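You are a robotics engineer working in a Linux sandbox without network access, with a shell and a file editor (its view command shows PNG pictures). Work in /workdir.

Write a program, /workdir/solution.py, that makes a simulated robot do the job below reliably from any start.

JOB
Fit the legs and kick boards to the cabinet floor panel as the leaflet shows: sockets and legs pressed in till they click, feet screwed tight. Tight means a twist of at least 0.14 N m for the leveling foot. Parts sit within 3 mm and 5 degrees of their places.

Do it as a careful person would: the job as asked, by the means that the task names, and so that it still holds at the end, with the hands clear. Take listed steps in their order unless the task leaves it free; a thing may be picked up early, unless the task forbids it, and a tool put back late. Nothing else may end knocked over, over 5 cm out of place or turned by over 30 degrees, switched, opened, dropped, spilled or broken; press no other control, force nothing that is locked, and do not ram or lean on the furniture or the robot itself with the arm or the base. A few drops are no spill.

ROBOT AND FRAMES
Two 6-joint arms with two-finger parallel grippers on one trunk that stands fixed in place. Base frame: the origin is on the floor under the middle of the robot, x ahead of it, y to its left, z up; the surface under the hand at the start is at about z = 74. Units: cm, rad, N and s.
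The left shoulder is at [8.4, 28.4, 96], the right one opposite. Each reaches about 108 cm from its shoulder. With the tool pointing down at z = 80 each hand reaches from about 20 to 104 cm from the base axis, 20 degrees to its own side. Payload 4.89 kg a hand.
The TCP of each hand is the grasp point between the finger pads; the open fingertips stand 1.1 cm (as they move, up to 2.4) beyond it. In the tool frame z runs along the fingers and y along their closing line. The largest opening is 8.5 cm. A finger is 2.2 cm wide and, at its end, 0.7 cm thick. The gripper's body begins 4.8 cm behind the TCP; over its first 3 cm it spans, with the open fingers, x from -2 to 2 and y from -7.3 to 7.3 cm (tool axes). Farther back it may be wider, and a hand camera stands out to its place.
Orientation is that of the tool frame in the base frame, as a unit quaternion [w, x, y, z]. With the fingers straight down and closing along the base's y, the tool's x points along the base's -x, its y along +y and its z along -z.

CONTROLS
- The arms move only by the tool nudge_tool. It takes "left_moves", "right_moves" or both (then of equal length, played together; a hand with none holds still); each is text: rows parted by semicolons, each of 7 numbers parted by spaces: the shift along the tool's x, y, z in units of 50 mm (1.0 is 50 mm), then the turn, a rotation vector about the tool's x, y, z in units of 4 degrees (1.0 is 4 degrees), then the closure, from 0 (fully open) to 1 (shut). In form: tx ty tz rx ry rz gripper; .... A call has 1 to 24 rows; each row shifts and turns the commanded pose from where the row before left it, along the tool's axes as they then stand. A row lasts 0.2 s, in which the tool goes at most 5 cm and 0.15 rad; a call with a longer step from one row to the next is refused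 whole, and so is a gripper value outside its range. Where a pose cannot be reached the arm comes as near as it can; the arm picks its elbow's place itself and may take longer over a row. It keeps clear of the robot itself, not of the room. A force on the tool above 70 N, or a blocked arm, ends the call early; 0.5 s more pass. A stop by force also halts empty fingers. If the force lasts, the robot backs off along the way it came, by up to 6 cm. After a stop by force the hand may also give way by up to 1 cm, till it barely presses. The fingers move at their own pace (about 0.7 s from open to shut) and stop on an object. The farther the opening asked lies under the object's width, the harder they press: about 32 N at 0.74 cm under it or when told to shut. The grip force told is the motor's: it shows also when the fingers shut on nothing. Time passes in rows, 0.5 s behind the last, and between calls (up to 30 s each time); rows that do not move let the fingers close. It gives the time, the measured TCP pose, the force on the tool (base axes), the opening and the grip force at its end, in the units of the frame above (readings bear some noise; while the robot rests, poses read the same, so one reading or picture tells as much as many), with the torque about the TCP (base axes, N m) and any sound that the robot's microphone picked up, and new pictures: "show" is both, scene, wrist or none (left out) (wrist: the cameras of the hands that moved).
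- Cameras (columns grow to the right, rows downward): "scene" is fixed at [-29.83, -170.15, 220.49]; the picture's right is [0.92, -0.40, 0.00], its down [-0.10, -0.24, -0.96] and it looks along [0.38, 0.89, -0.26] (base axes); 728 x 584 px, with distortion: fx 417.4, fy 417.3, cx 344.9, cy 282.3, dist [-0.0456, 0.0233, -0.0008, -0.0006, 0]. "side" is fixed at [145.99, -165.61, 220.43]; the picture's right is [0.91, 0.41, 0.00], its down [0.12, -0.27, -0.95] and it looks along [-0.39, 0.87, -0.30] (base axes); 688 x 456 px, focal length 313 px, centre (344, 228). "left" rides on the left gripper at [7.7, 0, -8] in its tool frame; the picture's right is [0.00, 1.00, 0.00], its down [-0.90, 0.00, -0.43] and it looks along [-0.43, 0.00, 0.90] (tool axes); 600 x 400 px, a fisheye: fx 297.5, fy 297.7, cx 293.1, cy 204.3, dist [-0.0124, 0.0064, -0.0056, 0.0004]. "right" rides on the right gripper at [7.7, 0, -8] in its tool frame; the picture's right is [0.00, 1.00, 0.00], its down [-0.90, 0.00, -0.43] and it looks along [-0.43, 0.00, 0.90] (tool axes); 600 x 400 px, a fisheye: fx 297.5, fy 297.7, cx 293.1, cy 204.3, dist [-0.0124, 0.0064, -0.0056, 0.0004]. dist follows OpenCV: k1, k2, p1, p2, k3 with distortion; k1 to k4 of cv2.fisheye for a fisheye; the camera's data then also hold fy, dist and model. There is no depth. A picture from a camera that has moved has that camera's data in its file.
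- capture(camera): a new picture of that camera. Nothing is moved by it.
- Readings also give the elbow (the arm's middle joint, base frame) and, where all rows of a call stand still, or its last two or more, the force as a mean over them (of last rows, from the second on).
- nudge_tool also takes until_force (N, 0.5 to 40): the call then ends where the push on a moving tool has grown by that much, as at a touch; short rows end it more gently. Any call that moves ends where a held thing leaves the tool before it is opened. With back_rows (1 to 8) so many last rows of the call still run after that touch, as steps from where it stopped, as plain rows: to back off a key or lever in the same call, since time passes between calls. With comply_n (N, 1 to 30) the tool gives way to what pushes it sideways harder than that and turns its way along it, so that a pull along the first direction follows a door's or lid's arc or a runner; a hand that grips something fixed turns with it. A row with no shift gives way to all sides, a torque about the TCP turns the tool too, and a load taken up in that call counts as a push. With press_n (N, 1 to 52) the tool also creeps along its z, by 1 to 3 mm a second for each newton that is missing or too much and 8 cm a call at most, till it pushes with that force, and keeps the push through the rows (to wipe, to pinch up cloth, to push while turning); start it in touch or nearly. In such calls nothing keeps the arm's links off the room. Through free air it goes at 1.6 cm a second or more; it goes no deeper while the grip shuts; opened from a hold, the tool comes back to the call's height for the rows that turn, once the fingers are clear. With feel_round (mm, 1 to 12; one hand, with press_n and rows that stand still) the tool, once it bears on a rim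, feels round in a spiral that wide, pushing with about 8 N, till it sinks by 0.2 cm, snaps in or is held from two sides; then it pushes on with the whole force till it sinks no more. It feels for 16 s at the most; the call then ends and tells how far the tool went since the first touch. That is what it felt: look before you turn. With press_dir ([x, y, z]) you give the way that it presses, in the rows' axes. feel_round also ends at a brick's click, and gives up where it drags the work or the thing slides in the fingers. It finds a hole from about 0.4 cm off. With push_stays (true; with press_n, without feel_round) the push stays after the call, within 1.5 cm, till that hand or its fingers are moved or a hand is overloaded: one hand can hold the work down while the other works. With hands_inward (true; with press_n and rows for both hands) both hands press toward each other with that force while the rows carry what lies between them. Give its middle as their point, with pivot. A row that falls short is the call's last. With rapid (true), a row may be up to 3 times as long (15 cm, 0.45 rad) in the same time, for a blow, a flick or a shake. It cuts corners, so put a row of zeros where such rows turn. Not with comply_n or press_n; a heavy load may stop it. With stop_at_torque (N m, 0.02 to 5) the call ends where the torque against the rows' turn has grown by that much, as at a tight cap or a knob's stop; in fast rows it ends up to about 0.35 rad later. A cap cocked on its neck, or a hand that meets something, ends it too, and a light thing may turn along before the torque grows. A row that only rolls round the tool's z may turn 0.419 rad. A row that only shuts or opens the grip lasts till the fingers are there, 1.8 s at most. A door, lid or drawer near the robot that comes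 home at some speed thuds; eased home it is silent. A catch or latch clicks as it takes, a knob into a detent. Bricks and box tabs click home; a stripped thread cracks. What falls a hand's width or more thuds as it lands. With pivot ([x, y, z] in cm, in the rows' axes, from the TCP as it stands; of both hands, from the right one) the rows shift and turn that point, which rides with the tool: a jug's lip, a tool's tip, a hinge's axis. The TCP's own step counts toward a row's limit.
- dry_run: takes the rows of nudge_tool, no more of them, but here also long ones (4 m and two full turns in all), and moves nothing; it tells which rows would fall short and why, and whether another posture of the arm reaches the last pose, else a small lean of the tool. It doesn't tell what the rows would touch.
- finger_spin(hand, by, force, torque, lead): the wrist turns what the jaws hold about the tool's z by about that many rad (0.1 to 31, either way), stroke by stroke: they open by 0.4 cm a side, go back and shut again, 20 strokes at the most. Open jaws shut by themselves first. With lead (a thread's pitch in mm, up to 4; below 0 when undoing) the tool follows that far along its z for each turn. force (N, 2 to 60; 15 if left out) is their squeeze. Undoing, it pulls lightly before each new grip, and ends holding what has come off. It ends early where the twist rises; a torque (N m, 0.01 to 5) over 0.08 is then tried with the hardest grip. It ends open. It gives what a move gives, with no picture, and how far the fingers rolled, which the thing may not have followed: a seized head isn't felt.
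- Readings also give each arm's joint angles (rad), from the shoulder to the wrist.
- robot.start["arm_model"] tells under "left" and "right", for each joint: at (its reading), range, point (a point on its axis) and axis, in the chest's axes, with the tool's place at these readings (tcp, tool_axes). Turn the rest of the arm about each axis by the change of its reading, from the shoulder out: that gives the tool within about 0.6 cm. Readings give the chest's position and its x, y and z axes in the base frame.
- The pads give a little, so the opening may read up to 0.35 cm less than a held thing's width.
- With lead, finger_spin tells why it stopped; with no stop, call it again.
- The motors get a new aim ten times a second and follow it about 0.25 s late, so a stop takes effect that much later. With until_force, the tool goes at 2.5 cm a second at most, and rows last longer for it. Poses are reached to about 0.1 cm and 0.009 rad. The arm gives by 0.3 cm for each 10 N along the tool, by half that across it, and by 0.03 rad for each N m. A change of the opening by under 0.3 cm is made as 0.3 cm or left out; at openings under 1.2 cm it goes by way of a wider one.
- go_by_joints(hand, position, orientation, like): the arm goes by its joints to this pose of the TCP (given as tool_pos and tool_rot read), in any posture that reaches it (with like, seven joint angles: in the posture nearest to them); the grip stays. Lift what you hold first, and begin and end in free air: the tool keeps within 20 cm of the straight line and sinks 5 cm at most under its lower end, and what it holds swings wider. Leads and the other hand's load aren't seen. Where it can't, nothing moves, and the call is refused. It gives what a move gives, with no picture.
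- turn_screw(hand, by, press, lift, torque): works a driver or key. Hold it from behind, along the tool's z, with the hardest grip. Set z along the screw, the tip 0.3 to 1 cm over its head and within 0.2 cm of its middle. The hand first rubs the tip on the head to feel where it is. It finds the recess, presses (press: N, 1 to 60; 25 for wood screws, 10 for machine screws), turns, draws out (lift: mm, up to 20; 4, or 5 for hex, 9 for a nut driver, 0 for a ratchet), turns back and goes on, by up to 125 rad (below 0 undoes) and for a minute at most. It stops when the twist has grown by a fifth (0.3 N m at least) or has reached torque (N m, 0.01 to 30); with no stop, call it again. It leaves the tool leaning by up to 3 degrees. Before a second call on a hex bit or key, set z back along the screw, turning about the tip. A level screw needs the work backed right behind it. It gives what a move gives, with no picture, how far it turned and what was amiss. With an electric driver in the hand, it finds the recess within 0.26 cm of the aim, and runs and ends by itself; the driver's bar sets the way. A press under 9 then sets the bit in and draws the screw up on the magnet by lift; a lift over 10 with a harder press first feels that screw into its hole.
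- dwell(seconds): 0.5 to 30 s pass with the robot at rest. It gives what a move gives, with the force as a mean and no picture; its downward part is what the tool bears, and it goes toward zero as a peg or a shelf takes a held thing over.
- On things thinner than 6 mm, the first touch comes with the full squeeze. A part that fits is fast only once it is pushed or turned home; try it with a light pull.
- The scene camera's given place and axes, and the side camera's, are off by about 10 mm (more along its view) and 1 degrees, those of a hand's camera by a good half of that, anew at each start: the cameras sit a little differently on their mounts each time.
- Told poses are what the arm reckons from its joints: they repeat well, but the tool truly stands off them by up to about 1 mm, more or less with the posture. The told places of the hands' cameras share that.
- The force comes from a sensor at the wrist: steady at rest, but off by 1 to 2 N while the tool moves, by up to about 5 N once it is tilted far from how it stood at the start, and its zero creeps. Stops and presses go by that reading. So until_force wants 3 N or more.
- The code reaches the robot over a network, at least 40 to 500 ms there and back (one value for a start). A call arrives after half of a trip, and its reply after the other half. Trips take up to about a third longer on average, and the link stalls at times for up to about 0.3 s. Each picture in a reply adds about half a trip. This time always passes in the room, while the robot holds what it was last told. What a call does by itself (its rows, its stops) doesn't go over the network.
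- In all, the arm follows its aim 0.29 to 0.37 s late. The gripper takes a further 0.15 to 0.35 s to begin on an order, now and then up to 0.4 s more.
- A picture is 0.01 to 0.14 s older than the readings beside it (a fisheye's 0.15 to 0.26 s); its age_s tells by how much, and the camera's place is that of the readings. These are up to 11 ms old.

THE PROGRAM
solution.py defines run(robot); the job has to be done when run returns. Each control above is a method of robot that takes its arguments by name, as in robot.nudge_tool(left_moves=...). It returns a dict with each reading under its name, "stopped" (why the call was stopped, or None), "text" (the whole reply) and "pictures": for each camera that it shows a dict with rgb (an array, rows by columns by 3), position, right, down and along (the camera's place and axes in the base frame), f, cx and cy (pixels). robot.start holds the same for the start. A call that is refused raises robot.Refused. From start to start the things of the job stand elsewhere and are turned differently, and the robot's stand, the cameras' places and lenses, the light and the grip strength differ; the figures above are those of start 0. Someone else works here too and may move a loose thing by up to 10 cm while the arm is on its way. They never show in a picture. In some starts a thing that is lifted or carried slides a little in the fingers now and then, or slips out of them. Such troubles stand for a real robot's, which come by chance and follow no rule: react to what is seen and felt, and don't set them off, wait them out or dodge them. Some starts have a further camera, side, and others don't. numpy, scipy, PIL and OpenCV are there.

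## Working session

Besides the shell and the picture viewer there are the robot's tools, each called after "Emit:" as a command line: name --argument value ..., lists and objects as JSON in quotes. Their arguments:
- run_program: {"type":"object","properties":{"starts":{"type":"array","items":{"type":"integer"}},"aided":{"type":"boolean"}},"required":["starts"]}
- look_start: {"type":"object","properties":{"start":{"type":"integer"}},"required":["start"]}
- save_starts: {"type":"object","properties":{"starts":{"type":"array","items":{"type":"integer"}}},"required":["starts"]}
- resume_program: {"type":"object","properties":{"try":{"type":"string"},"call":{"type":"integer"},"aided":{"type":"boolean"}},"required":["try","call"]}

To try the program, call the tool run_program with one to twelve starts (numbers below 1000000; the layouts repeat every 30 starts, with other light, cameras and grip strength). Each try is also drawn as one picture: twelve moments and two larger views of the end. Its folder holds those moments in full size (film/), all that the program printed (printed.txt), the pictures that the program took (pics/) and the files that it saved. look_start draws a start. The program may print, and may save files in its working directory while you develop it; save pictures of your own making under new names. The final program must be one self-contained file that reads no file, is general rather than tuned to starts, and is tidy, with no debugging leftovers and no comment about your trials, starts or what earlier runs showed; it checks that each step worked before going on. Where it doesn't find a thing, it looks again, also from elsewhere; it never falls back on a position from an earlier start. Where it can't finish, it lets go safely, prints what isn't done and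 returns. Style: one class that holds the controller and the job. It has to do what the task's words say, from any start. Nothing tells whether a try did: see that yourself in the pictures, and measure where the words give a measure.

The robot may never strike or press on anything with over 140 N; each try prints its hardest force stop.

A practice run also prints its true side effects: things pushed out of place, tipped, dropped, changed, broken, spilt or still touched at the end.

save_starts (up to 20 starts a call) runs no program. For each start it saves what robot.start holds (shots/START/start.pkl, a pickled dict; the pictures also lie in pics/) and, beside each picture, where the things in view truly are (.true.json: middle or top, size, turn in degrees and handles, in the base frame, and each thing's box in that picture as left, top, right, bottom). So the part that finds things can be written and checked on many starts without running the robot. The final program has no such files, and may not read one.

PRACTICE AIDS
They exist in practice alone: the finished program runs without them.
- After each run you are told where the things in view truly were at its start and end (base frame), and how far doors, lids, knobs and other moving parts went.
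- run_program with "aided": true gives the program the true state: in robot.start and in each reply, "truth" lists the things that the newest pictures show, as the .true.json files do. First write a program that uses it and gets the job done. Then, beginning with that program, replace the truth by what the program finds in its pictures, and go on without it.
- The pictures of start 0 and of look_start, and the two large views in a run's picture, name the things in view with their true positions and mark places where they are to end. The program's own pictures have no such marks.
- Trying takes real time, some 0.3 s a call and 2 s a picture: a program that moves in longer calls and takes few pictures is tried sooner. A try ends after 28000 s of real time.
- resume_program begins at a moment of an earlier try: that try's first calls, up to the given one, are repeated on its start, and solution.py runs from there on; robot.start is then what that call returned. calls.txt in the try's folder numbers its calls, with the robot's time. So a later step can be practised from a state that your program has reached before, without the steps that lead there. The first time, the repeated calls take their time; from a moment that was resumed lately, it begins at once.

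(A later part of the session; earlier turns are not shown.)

```bash
cd /workdir; cat > solution.py <<'E'
import numpy as np, cv2, pickle, os, time
from scipy.spatial.transform import Rotation as Rot
DOWN=np.diag([-1.,1,-1])
def q2R(q): return Rot.from_quat([q[1],q[2],q[3],q[0]]).as_matrix()
def Rz(a): return Rot.from_euler('z',a,degrees=True).as_matrix()
def Ry(a): return Rot.from_euler('y',a,degrees=True).as_matrix()
def Rx(a): return Rot.from_euler('x',a,degrees=True).as_matrix()
class B:
    def __init__(s,robot):
        s.r=robot; s.last=robot.start; s.g={'left':0,'right':0}
    def pose(s,h): return np.array(s.last[h+'_tool_pos']),q2R(s.last[h+'_tool_rot'])
    def move(s,h,p,R,**kw):
        p0,R0=s.pose(h); p=np.array(p,float)
        rv=Rot.from_matrix(R0.T@R).as_rotvec()
        n=int(max(1,np.ceil(np.linalg.norm(p-p0)/4.5),np.ceil(np.linalg.norm(rv)/0.14)))
        rows=[]
        for i in range(n):
            Ri=R0@Rot.from_rotvec(rv*i/n).as_matrix()
            t=Ri.T@(p-p0)/n/5
            rows.append(' '.join(f'{v:.5f}' for v in [*t,*(np.degrees(rv)/n/4),s.g[h]]))
        for i in range(0,n,24):
            s.last=s.r.nudge_tool(**{h+'_moves':';'.join(rows[i:i+24])},**kw)
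        p1,R1=s.pose(h)
        print('move',h,p,'err',np.round(p1-p,2),np.round(np.degrees(Rot.from_matrix(R.T@R1).magnitude()),2),s.last['stopped'],s.last['clock'],s.last[h+'_joint angles'])
    def snap(s,h,name):
        r=s.r.capture(camera=h)
        print(name,list(r.keys()))
        cv2.imwrite(name+'.png',r['pictures'][h]['rgb'][:,:,::-1])
def run(robot):
    print(os.getcwd(),os.listdir('.'),os.path.exists('/workdir/dev'), os.cpu_count())
    b=B(robot)
    b.move('right',[92,-10,100],Ry(-20)@DOWN); b.snap('right','l1')
    print(b.last['text'])
    b.move('right',[100,-10,92],Ry(-25)@DOWN); b.snap('right','l2')
    b.move('right',[104,-10,88],Ry(-10)@DOWN); b.snap('right','l3')
    b.move('right',[108,-10,90],Ry(-20)@DOWN); b.snap('right','l4')
    b.move('right',[108,-3,90],Ry(-20)@DOWN); b.snap('right','l5')
    b.move('right',[108,-18,90],Ry(-20)@DOWN); b.snap('right','l6')
    b.move('right',[88,-32,95],DOWN); b.snap('right','c1')
    b.move('right',[92,-32,88],DOWN); b.snap('right','c2')
    b.move('right',[88,-45,90],DOWN); b.snap('right','b1')
    b.move('right',[70,-45,90],DOWN); b.snap('right','b2')
    b.move('right',[68,-31,88],DOWN); b.snap('right','g1')
    b.move('left',[70,23,86],DOWN); b.snap('left','s1')
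    print(b.last['text'])
E
```

```text
(no output)
```

Emit:
run_program --starts '[0]' --aided true

```text
start 0: the program ran to its end; ended at 24 s after 24 calls; force stops 0; side effects: none; picture: runs/003_start0/film.png
truly, at the start (base frame, cm): cabinet floor panel middle [81.2, -9.9, 74.9], turned -92.0 degrees; front kick board middle [76.4, -40.7, 79.3], turned -2.0 degrees; side kick board middle [76.4, -49.5, 79.3], turned -2.0 degrees; corner connector middle [89.6, -31.8, 79.3], turned 87.0 degrees; leg socket middle [64.9, 14.7, 77.1], turned -91.0 degrees; cabinet leg middle [63.4, -33.8, 76.8], turned -147.0 degrees; leveling foot middle [75.0, 23.1, 76.5], turned -91.0 degrees; leg socket middle [74.9, 14.6, 77.1], turned -91.0 degrees; cabinet leg middle [70.4, -29.8, 76.8], turned -167.0 degrees; leveling foot middle [85.0, 23.0, 76.5], turned -91.0 degrees; leg socket middle [84.9, 14.5, 77.1], turned -91.0 degrees; cabinet leg middle [77.2, -31.7, 79.4], turned -92.0 degrees; leveling foot middle [65.1, 31.7, 76.5], turned -91.0 degrees; leg socket middle [65.0, 23.2, 77.1], turned -91.0 degrees; cabinet leg middle [83.4, -31.9, 79.4], turned -92.0 degrees; leveling foot middle [75.1, 31.6, 76.5], turned -91.0 degrees
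truly, at the end (base frame, cm): cabinet floor panel middle [81.2, -9.9, 74.9], turned -92.0 degrees; front kick board middle [76.4, -40.7, 79.3], turned -2.0 degrees; side kick board middle [76.4, -49.5, 79.3], turned -2.0 degrees; corner connector middle [89.6, -31.8, 79.3], turned 87.0 degrees; leg socket middle [64.9, 14.7, 77.1], turned -91.0 degrees; cabinet leg middle [63.4, -33.8, 76.8], turned -147.0 degrees; leveling foot middle [75.0, 23.1, 76.5], turned -91.0 degrees; leg socket middle [74.9, 14.6, 77.1], turned -91.0 degrees; cabinet leg middle [70.4, -29.8, 76.8], turned -167.0 degrees; leveling foot middle [85.0, 23.0, 76.5], turned -91.0 degrees; leg socket middle [84.9, 14.5, 77.1], turned -91.0 degrees; cabinet leg middle [77.2, -31.7, 79.4], turned -92.0 degrees; leveling foot middle [65.1, 31.7, 76.5], turned -91.0 degrees; leg socket middle [65.0, 23.2, 77.1], turned -91.0 degrees; cabinet leg middle [83.4, -31.9, 79.4], turned -92.0 degrees; leveling foot middle [75.1, 31.6, 76.5], turned -91.0 degrees
 'pictures']
move right [104. -10.  88.] err [-3.57 -0.08  3.56] 13.18 None 6.1 [0.211, 1.384, 0.0, 0.031, 1.813, 1.655, 0.195]
l3 ['stopped', 'text', 'taken', 'truth', 'pictures']
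move right [108. -10.  90.] err [-7.57 -0.08  1.57] 3.18 None 7.5 [0.211, 1.384, 0.0, 0.031, 1.812, 1.655, 0.195]
l4 ['stopped', 'text', 'taken', 'truth', 'pictures']
move right [108.  -3.  90.] err [-7.55 -6.98  1.46] 3.32 None 9.0 [0.213, 1.391, 0.0, 0.021, 1.81, 1.655, 0.197]
l5 ['stopped', 'text', 'taken', 'truth', 'pictures']
move right [108. -18.  90.] err [-7.35  7.6   1.39] 3.32 None 10.4 [0.208, 1.393, 0.0, 0.021, 1.812, 1.653, 0.192]
l6 ['stopped', 'text', 'taken', 'truth', 'pictures']
move right [ 88. -32.  95.] err [ 0.09 -0.04 -0.05] 0.62 None 12.9 [-0.044, 0.873, 0.0, 0.806, 1.681, 1.566, -0.049]
c1 ['stopped', 'text', 'taken', 'truth', 'pictures']
move right [ 92. -32.  88.] err [-0.04 -0.06  0.04] 0.43 None 14.5 [-0.038, 1.044, 0.0, 0.66, 1.7, 1.576, -0.037]
c2 ['stopped', 'text', 'taken', 'truth', 'pictures']
move right [ 88. -45.  90.] err [ 0.   -0.04 -0.1 ] 0.53 None 16.5 [-0.202, 0.88, 0.0, 0.925, 1.806, 1.564, -0.202]
b1 ['stopped', 'text', 'taken', 'truth', 'pictures']
move right [ 70. -45.  90.] err [-0.02  0.01  0.09] 0.28 None 18.7 [-0.257, 0.459, 0.0, 1.644, 2.105, 1.574, -0.255]
b2 ['stopped', 'text', 'taken', 'truth', 'pictures']
move right [ 68. -31.  88.] err [-0.03  0.01  0.02] 0.54 None 21.0 [-0.038, 0.464, 0.0, 1.693, 2.15, 1.574, -0.044]
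g1 ['stopped', 'text', 'taken', 'truth', 'pictures']
move left [70. 23. 86.] err [-0.02  0.   -0.02] 0.16 None 23.1 [0.087, 0.565, 0.0, 1.592, 2.155, 1.573, 0.087]
s1 ['stopped', 'text', 'taken', 'truth', 'pictures']
clock: 23.1
left_tool_pos: [69.98, 23.0, 85.98]
left_tool_rot: [-0.001, 0.0, 1.0, 0.001]
left_contact_force: [0.4, 0.9, -0.4]
left_wrist_torque: [-0.14, 0.09, 0.02]
left_finger_gap: 8.51
left_grasp_force: 0.1
left_joint angles: [0.087, 0.565, 0.0, 1.592, 2.155, 1.573, 0.087]
left_elbow: [28.59, 39.3, 131.9]
right_tool_pos: [67.97, -31.01, 88.03]
right_tool_rot: [-0.003, -0.002, 1.0, -0.002]
right_contact_force: [0.7, 0.2, -0.6]
right_wrist_torque: [-0.03, 0.08, 0.01]
right_finger_gap: 8.51
right_grasp_force: 0.1
right_joint angles: [-0.037, 0.464, 0.0, 1.695, 2.154, 1.574, -0.042]
right_elbow: [24.99, -42.01, 133.99]
left joints allow a turn about the tool's z of: [3.142, -2.967]
chest position: [0.01, 0.0, 96.01]
chest axes: [[1.0, -0.0001, -0.0001], [0.0001, 1.0, 0.0001], [0.0001, -0.0001, 1.0]]
```

```bash
cd /workdir; ls -R runs | head -70; head -30 runs/003_start0/printed.txt; cat runs/003_start0/calls.txt | head -10; ls
```

```text
runs:
003_start0

runs/003_start0:
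b1.png
b2.png
c1.png
c2.png
calls.txt
film
film.png
g1.png
l1.png
l2.png
l3.png
l4.png
l5.png
l6.png
pics
printed.txt
s1.png
solution.py

runs/003_start0/film:
00_0s.png
01_0s.png
02_6s.png
03_6s.png
04_6s.png
05_13s.png
06_13s.png
07_19s.png
08_19s.png
09_19s.png
10_24s.png
11_24s.png

runs/003_start0/pics:
000_left.json
000_left.png
000_right.json
000_right.png
000_scene.json
000_scene.png
000_side.json
000_side.png
002_right.json
002_right.png
004_right.json
004_right.png
007_right.json
007_right.png
009_right.json
009_right.png
011_right.json
011_right.png
013_right.json
013_right.png
016_right.json
016_right.png
018_right.json
018_right.png
020_right.json
020_right.png
023_right.json
023_right.png
025_right.json
025_right.png
027_left.json
027_left.png
/workdir/runs/003_start0 ['.link', 'solution.py', 'printed.txt', 'pics'] True 2
move right [ 92. -10. 100.] err [-0.02  0.01 -0.08] 0.23 None 2.6 [0.23, 0.939, 0.0, 0.677, 1.96, 1.649, 0.218]
l1 ['stopped', 'text', 'taken', 'truth', 'pictures']
clock: 2.6
left_tool_pos: [63.29, 38.35, 98.95]
left_tool_rot: [0.0, 0.0, 1.0, 0.0]
left_contact_force: [0.0, 0.0, -0.2]
left_wrist_torque: [-0.01, -0.01, 0.01]
left_finger_gap: 8.51
left_grasp_force: 0.0
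left_joint angles: [-0.173, 0.222, 0.0, 1.724, 1.944, 1.571, -0.173]
left_elbow: [15.3, 42.9, 137.5]
right_tool_pos: [91.98, -9.99, 99.92]
right_tool_rot: [0.175, 0.001, 0.984, 0.001]
right_contact_force: [0.4, 0.2, -0.2]
right_wrist_torque: [-0.01, 0.01, 0.01]
right_finger_gap: 8.51
right_grasp_force: 0.1
right_joint angles: [0.23, 0.939, 0.0, 0.677, 1.96, 1.649, 0.218]
right_elbow: [39.3, -33.5, 121.11]
right joints allow a turn about the tool's z of: [2.793, -3.142]
chest position: [-0.0, 0.01, 96.01]
chest axes: [[1.0, 0.0001, 0.0], [-0.0001, 1.0, 0.0], [0.0, 0.0, 1.0]]
move right [100. -10.  92.] err [-0.03 -0.06  0.15] 0.31 None 4.6 [0.215, 1.258, 0.0, 0.29, 1.969, 1.663, 0.195]
l2 ['stopped', 'text', 'taken', 'truth', 'pictures']
move right [104. -10.  88.] err [-3.57 -0.08  3.56] 13.18 None 6.1 [0.211, 1.384, 0.0, 0.031, 1.813, 1.655, 0.195]
l3 ['stopped', 'text', 'taken', 'truth', 'pictures']
move right [108. -10.  90.] err [-7.57 -0.08  1.57] 3.18 None 7.5 [0.211, 1.384, 0.0, 0.031, 1.812, 1.655, 0.195]
l4 ['stopped', 'text', 'taken', 'truth', 'pictures']
move right [108.  -3.  90.] err [-7.55 -6.98  1.46] 3.32 None 9.0 [0.213, 1.391, 0.0, 0.021, 1.81, 1.655, 0.197]
1 2.6 s nudge_tool
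2 2.8 s capture
3 4.6 s nudge_tool
4 4.8 s capture
5 6.1 s nudge_tool
6 6.3 s capture
7 7.5 s nudge_tool
8 7.8 s capture
9 9.0 s nudge_tool
10 9.2 s capture
dev
pics
runs
shots
solution.py
start0
view
```

```bash
cd /workdir/runs/003_start0; python3 -c "
import cv2,numpy as np
a=cv2.imread('l3.png'); a=cv2.rotate(a,cv2.ROTATE_180); cv2.imwrite('/workdir/view/a.png',cv2.resize(a,None,fx=3,fy=3,interpolation=cv2.INTER_CUBIC))
"
```

```text
(no output)
```

View /workdir/view/a.png

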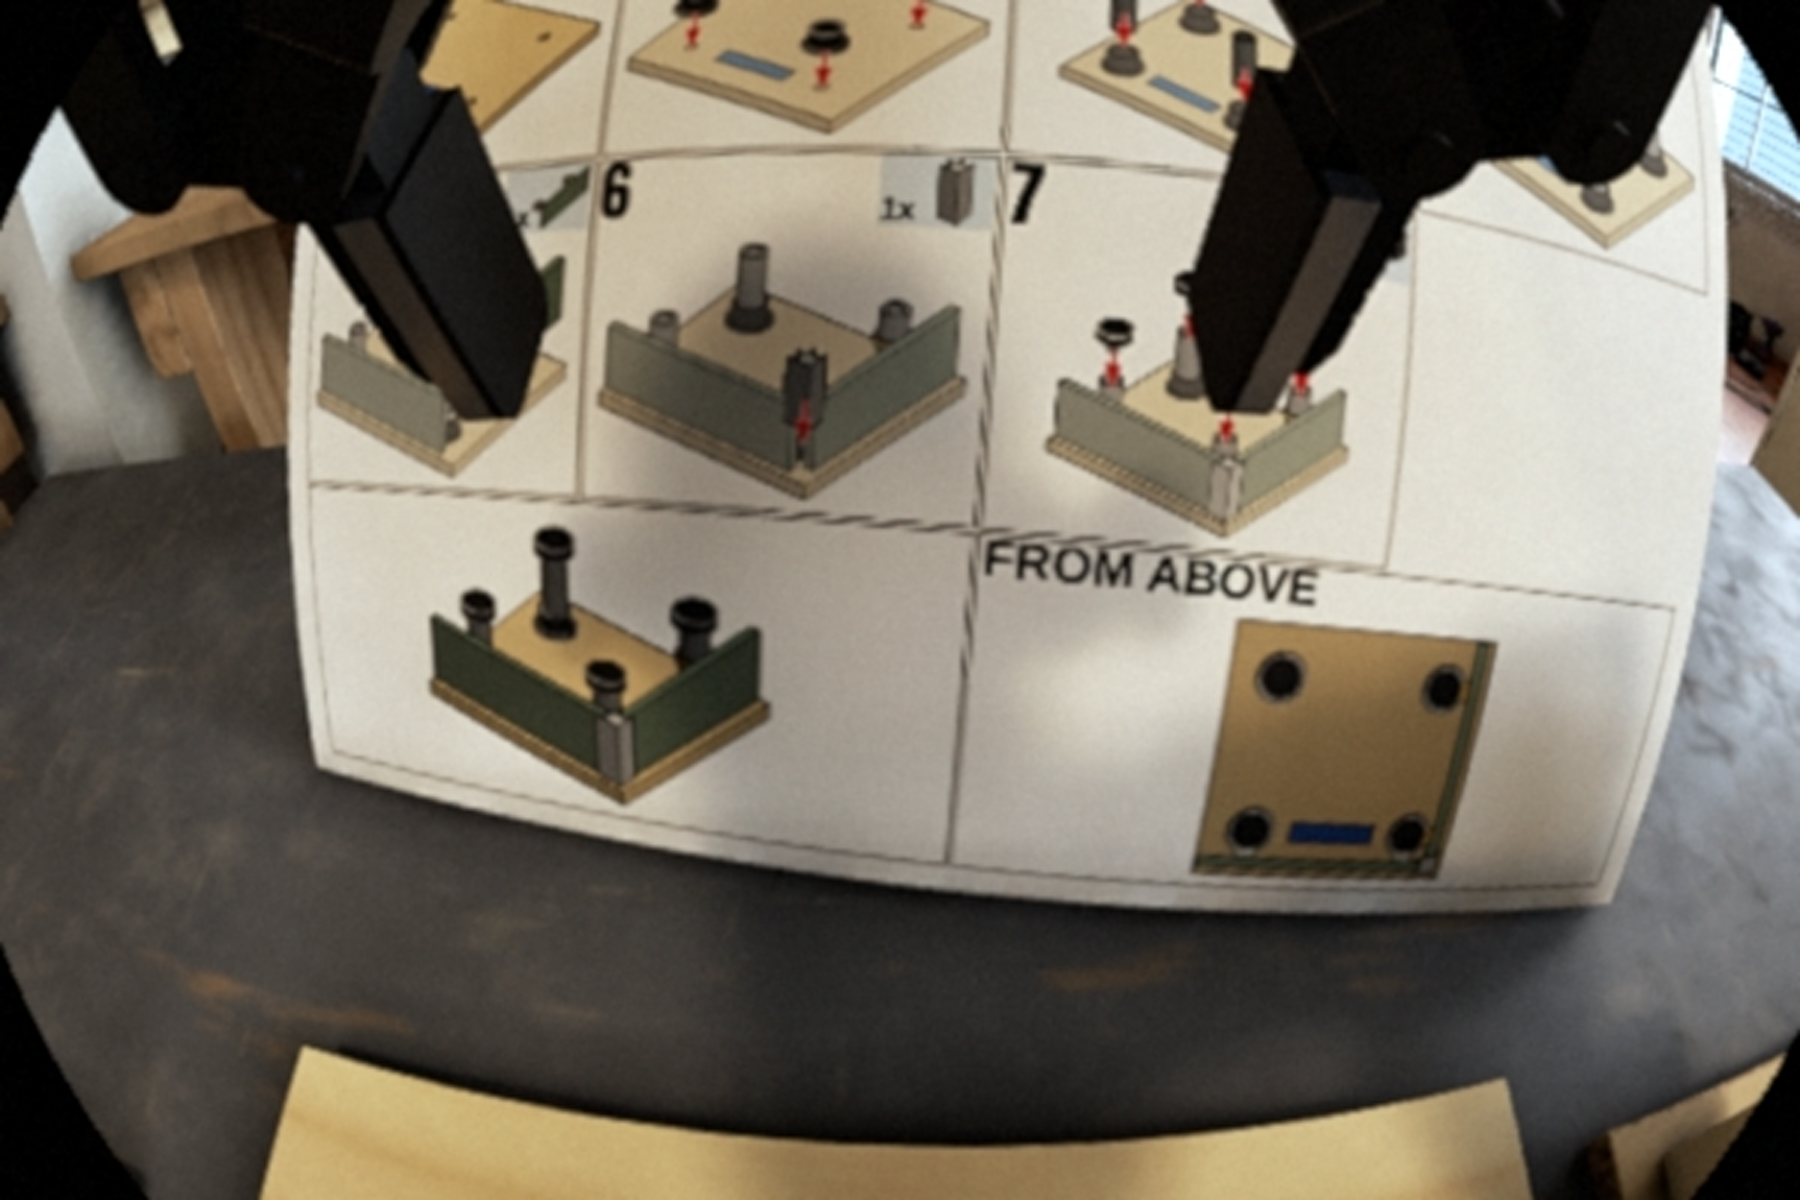

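```bash
cd /workdir/runs/003_start0; python3 -c "
import cv2,numpy as np
L=[cv2.rotate(cv2.imread(n+'.png'),cv2.ROTATE_180) for n in ['c1','c2','b1','b2','g1','s1']]
a=np.vstack([np.hstack(L[0:2]),np.hstack(L[2:4]),np.hstack(L[4:6])])
a=(255*(a/255.)**0.75).astype('uint8')
cv2.imwrite('/workdir/view/a.png',cv2.resize(a,None,fx=1.5,fy=1.5,interpolation=cv2.INTER_CUBIC))
"
```

```text
(no output)
```

View /workdir/view/a.png

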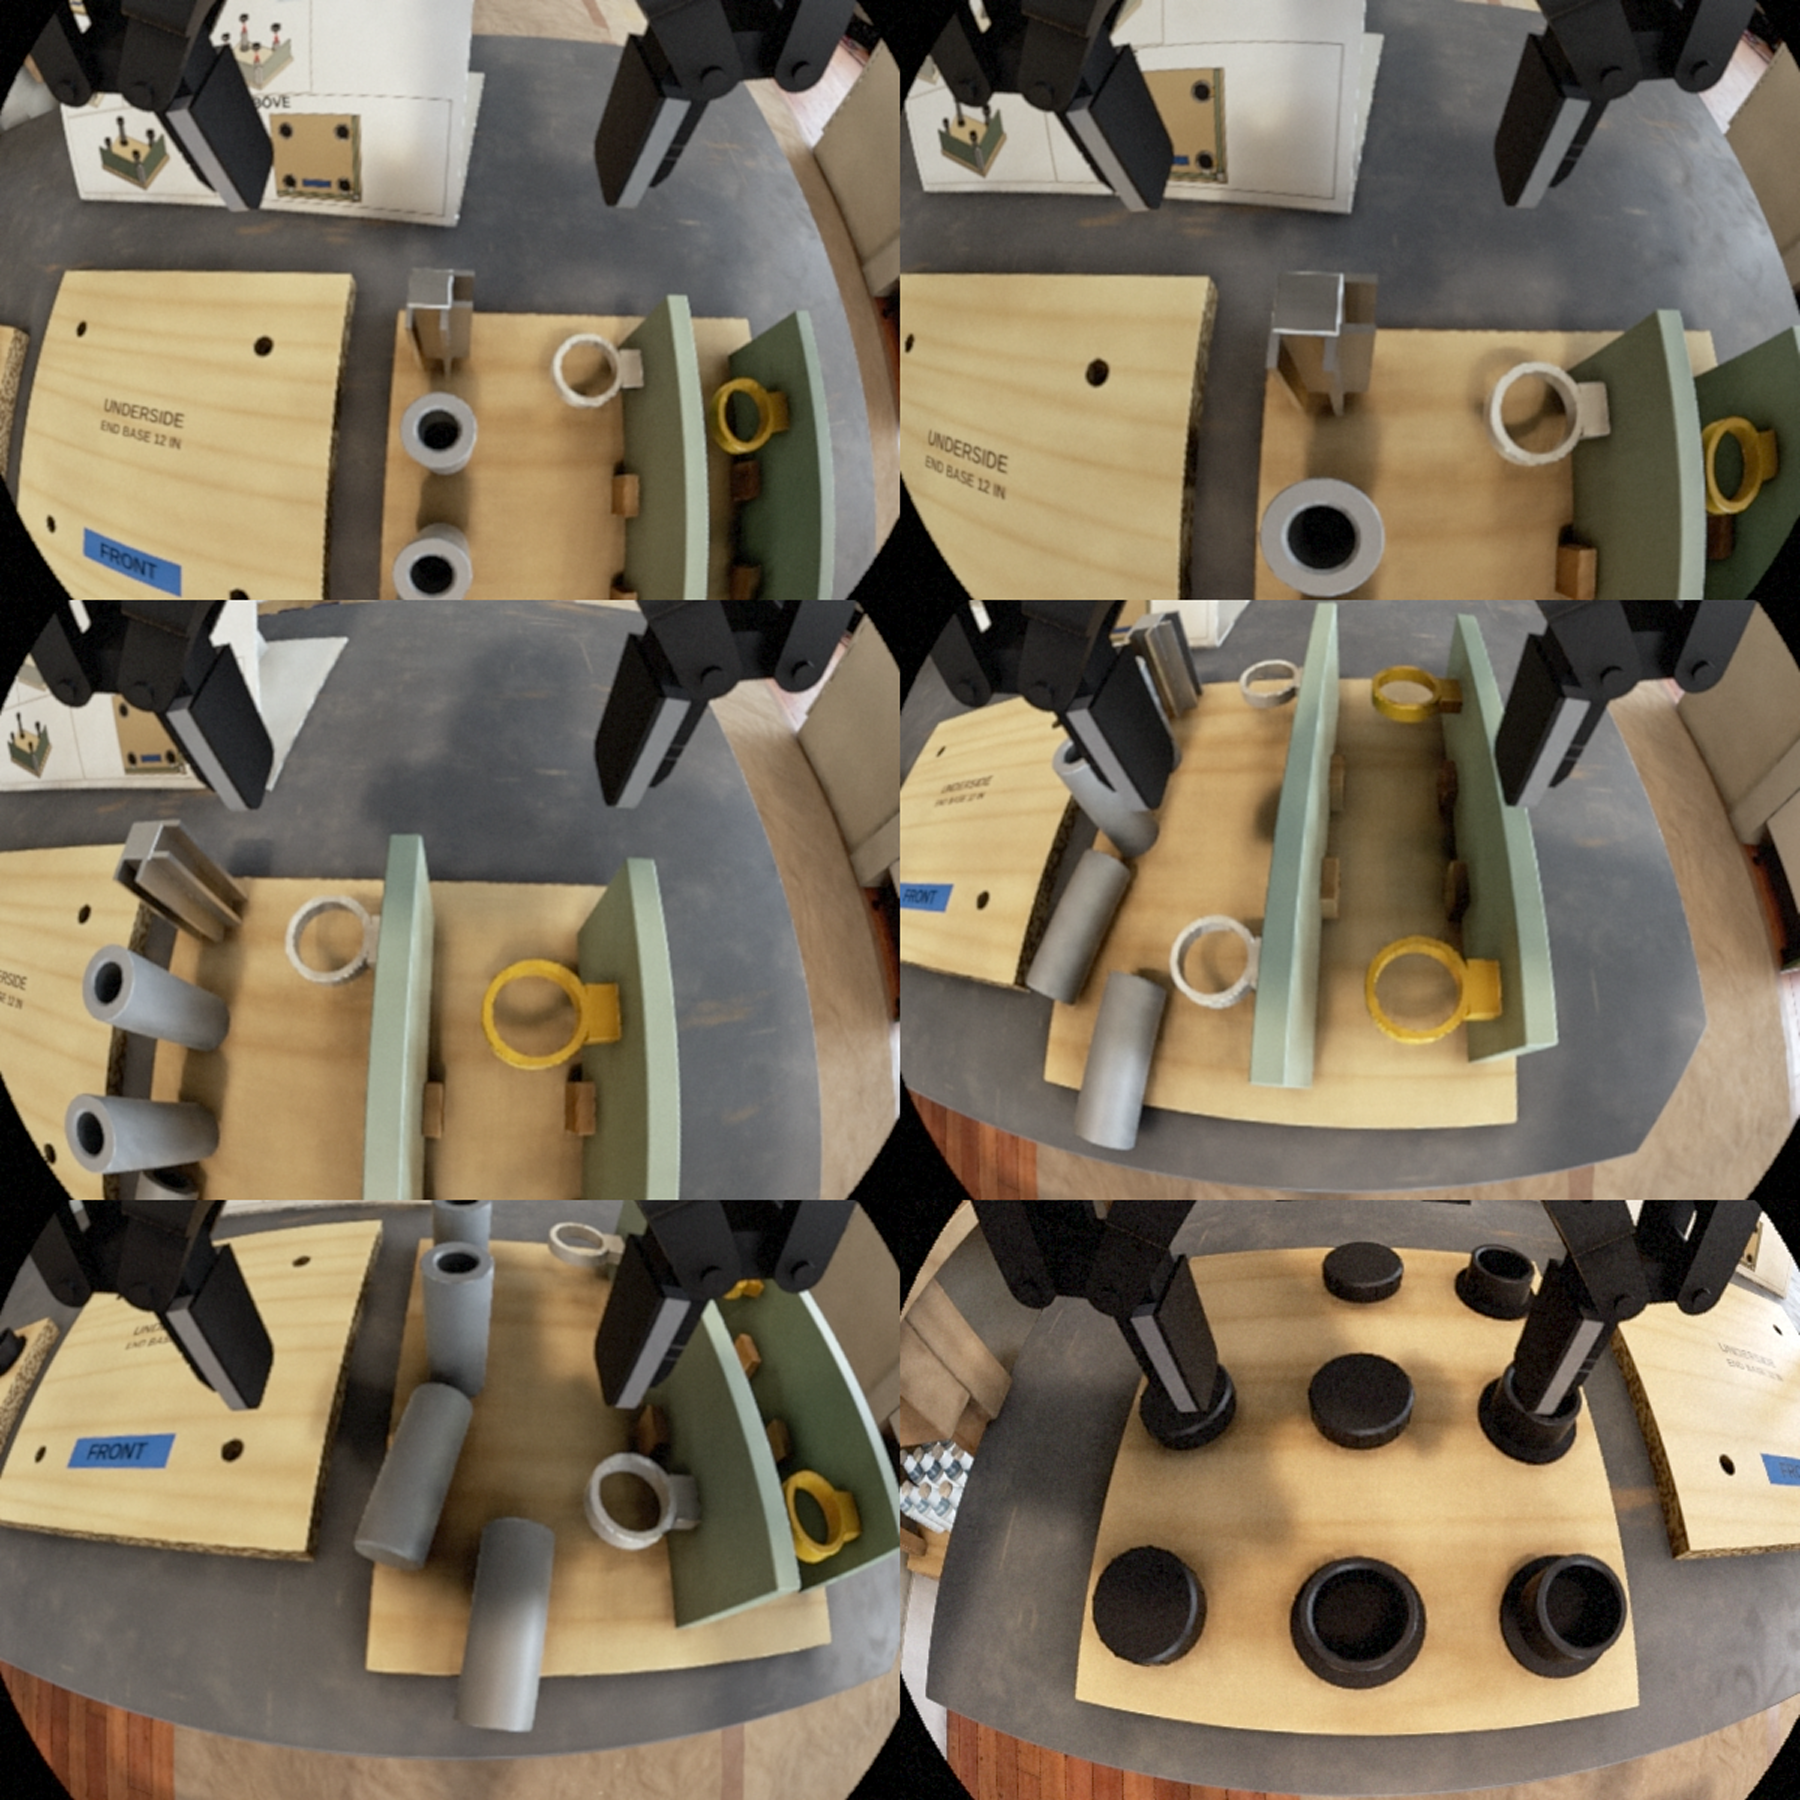

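```bash
cd /workdir; cat > dev/base.py <<'E'
import numpy as np, cv2, pickle, os, time
from scipy.spatial.transform import Rotation as Rot
DOWN=np.diag([-1.,1,-1])
def q2R(q): return Rot.from_quat([q[1],q[2],q[3],q[0]]).as_matrix()
def Rz(a): return Rot.from_euler('z',a,degrees=True).as_matrix()
def Ry(a): return Rot.from_euler('y',a,degrees=True).as_matrix()
def Rx(a): return Rot.from_euler('x',a,degrees=True).as_matrix()
class B:
    def __init__(s,robot):
        s.r=robot; s.last=robot.start; s.g={'left':0,'right':0}; s.t0=time.time(); s.verbose=True
    def pose(s,h): return np.array(s.last[h+'_tool_pos']),q2R(s.last[h+'_tool_rot'])
    def show(s,h,tag=''):
        L=s.last
        extra=[l for l in L['text'].split('\n') if not l.startswith(('left','right','chest','clock'))]
        print(tag,h,'t',L['clock'],'p',L[h+'_tool_pos'],'F',L[h+'_contact_force'],'T',L[h+'_wrist_torque'],'gap',L[h+'_finger_gap'],L[h+'_grasp_force'],L['stopped'] or '',extra or '')
    def move(s,h,p,R=None,step=4.5,hold=0,**kw):
        p0,R0=s.pose(h); p=np.array(p,float)
        if R is None: R=R0
        rv=Rot.from_matrix(R0.T@R).as_rotvec()
        n=int(max(1,np.ceil(np.linalg.norm(p-p0)/step),np.ceil(np.linalg.norm(rv)/0.14)))
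        rows=[]
        for i in range(n):
            Ri=R0@Rot.from_rotvec(rv*i/n).as_matrix()
            t=Ri.T@(p-p0)/n/5
            rows.append(' '.join(f'{v:.5f}' for v in [*t,*(np.degrees(rv)/n/4),s.g[h]]))
        rows+=[f'0 0 0 0 0 0 {s.g[h]}']*hold
        for i in range(0,len(rows),24):
            s.last=s.r.nudge_tool(**{h+'_moves':';'.join(rows[i:i+24])},**kw)
            if s.last['stopped']: break
        p1,R1=s.pose(h)
        e=np.linalg.norm(p1-p); a=np.degrees(Rot.from_matrix(R.T@R1).magnitude())
        if s.verbose or e>.5 or a>2 or s.last['stopped']: s.show(h,f'move err {e:.2f} {a:.2f}')
    def still(s,h,n=3,**kw):
        s.last=s.r.nudge_tool(**{h+'_moves':';'.join([f'0 0 0 0 0 0 {s.g[h]}']*n)},**kw); s.show(h,'still')
    def grip(s,h,gap):
        s.g[h]=round(float(np.clip(1-gap/8.5,0,1)),4); s.still(h,1)
    def snap(s,h,name):
        r=s.r.capture(camera=h)
        cv2.imwrite(name+'.png',r['pictures'][h]['rgb'][:,:,::-1])
        pickle.dump(dict(pic=r['pictures'][h],pose=s.pose(h) if h in('left','right') else None,truth=r.get('truth'),gap=s.last.get(h+'_finger_gap')),open(name+'.pkl','wb'))
        return r
    def look(s,h,target,dist,yaw=0,tilt=0):
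        """camera axis through target; tilt=0 is the camera looking straight down"""
        R=Rz(yaw)@Ry(25.5-tilt)@DOWN
        cam=np.array(target)-dist*R@np.array([-.43,0,.903])
        s.move(h,cam-R@np.array([7.7,0,-8]),R)
    def truth(s,name=None):
        for t in s.last.get('truth',[]):
            if name is None or name in t['name']: print('   ',t['name'],t['centre'],t['yaw'],t['tilt'])
E
cat > solution.py <<'E'
import sys; sys.path.insert(0,'/workdir/dev')
from base import *
def run(robot):
    b=B(robot); b.verbose=False
    b.move('right',[98,-16,102],Ry(-45)@DOWN); b.snap('right','l1')
    b.move('right',[102,-22,102],Ry(-45)@DOWN); b.snap('right','l2')
    b.move('right',[102,-10,102],Ry(-45)@DOWN); b.snap('right','l3')
    b.move('right',[80,-30,105],DOWN)
    for i,(yaw,tilt) in enumerate([(0,0),(0,25),(45,25),(90,25),(-45,25),(-90,25)]):
        b.look('right',[89.6,-31.8,83.4],17,yaw,tilt); b.snap('right',f'c{i}')
    b.move('right',[70,-30,100],DOWN)
    b.look('right',[66,-32,77],22,0,45); b.snap('right','g1')
    b.move('right',[70,-30,100],DOWN)
    for i,(yaw,tilt) in enumerate([(0,0),(0,25),(60,25),(120,25),(-60,25),(-120,25)]):
        b.look('right',[81,-10,75.8],32,yaw,tilt); b.snap('right',f'p{i}')
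    b.look('right',[76,-45,80],30,0,0); b.snap('right','b0')
    b.look('right',[76,-45,80],30,-90,35); b.snap('right','b1')
    b.look('right',[76,-45,80],30,0,30); b.snap('right','b2')
    b.look('right',[76,-45,80],30,90,25); b.snap('right','b3')
    print('real',time.time()-b.t0)
E
```

```text
(no output)
```

Emit:
run_program --starts '[0]' --aided true

```text
start 0: the program ran to its end; ended at 65 s after 43 calls; force stops 0; side effects: none; picture: runs/004_start0/film.png
truly, at the start (base frame, cm): cabinet floor panel middle [81.2, -9.9, 74.9], turned -92.0 degrees; front kick board middle [76.4, -40.7, 79.3], turned -2.0 degrees; side kick board middle [76.4, -49.5, 79.3], turned -2.0 degrees; corner connector middle [89.6, -31.8, 79.3], turned 87.0 degrees; leg socket middle [64.9, 14.7, 77.1], turned -91.0 degrees; cabinet leg middle [63.4, -33.8, 76.8], turned -147.0 degrees; leveling foot middle [75.0, 23.1, 76.5], turned -91.0 degrees; leg socket middle [74.9, 14.6, 77.1], turned -91.0 degrees; cabinet leg middle [70.4, -29.8, 76.8], turned -167.0 degrees; leveling foot middle [85.0, 23.0, 76.5], turned -91.0 degrees; leg socket middle [84.9, 14.5, 77.1], turned -91.0 degrees; cabinet leg middle [77.2, -31.7, 79.4], turned -92.0 degrees; leveling foot middle [65.1, 31.7, 76.5], turned -91.0 degrees; leg socket middle [65.0, 23.2, 77.1], turned -91.0 degrees; cabinet leg middle [83.4, -31.9, 79.4], turned -92.0 degrees; leveling foot middle [75.1, 31.6, 76.5], turned -91.0 degrees
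truly, at the end (base frame, cm): cabinet floor panel middle [81.2, -9.9, 74.9], turned -92.0 degrees; front kick board middle [76.4, -40.7, 79.3], turned -2.0 degrees; side kick board middle [76.4, -49.5, 79.3], turned -2.0 degrees; corner connector middle [89.6, -31.8, 79.3], turned 87.0 degrees; leg socket middle [64.9, 14.7, 77.1], turned -91.0 degrees; cabinet leg middle [63.4, -33.8, 76.8], turned -147.0 degrees; leveling foot middle [75.0, 23.1, 76.5], turned -91.0 degrees; leg socket middle [74.9, 14.6, 77.1], turned -91.0 degrees; cabinet leg middle [70.4, -29.8, 76.8], turned -167.0 degrees; leveling foot middle [85.0, 23.0, 76.5], turned -91.0 degrees; leg socket middle [84.9, 14.5, 77.1], turned -91.0 degrees; cabinet leg middle [77.2, -31.7, 79.4], turned -92.0 degrees; leveling foot middle [65.1, 31.7, 76.5], turned -91.0 degrees; leg socket middle [65.0, 23.2, 77.1], turned -91.0 degrees; cabinet leg middle [83.4, -31.9, 79.4], turned -92.0 degrees; leveling foot middle [75.1, 31.6, 76.5], turned -91.0 degrees
move err 8.65 11.14 right t 10.4 p [87.36, -31.0, 96.28] F [0.6, -0.3, -1.2] T [0.04, 0.12, 0.01] gap 8.51 0.1  
move err 6.04 6.50 right t 33.5 p [80.91, -14.8, 97.86] F [0.4, 0.1, -0.3] T [-0.03, 0.08, 0.01] gap 8.51 0.2  
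real 40.567830324172974
```

```bash
cd /workdir; cat > dev/mo.py <<'E'
import cv2,numpy as np,sys
# usage: mo.py dir cols scale gamma names... (name or name:x0,y0,x1,y1 in the rotated picture)
d,cols,sc,g=sys.argv[1],int(sys.argv[2]),float(sys.argv[3]),float(sys.argv[4])
L=[]
for n in sys.argv[5:]:
    n,*c=n.split(':')
    a=cv2.imread(f'{d}/{n}.png')
    if a.shape[:2]==(400,600): a=cv2.rotate(a,cv2.ROTATE_180)
    if c: x0,y0,x1,y1=map(int,c[0].split(',')); a=a[y0:y1,x0:x1]
    a=cv2.resize((255*(a/255.)**g).astype('uint8'),None,fx=sc,fy=sc,interpolation=cv2.INTER_CUBIC)
    cv2.putText(a,n.split('/')[-1],(4,16),0,.55,(0,255,255),1); L.append(a)
H=max(a.shape[0] for a in L); W=max(a.shape[1] for a in L)
L=[np.pad(a,((0,H-a.shape[0]),(0,W-a.shape[1]),(0,0))) for a in L]
while len(L)%cols: L.append(L[0]*0)
cv2.imwrite('/workdir/view/a.png',np.vstack([np.hstack(L[i:i+cols]) for i in range(0,len(L),cols)]))
E
python3 dev/mo.py runs/004_start0 1 2.2 0.9 l1:50,60,550,400 l2:50,60,550,400; cp view/a.png view/b.png;  python3 dev/mo.py runs/004_start0 3 2.5 0.9 c{0,1,2,3,4,5}:210,110,400,300
```

```text
(no output)
```

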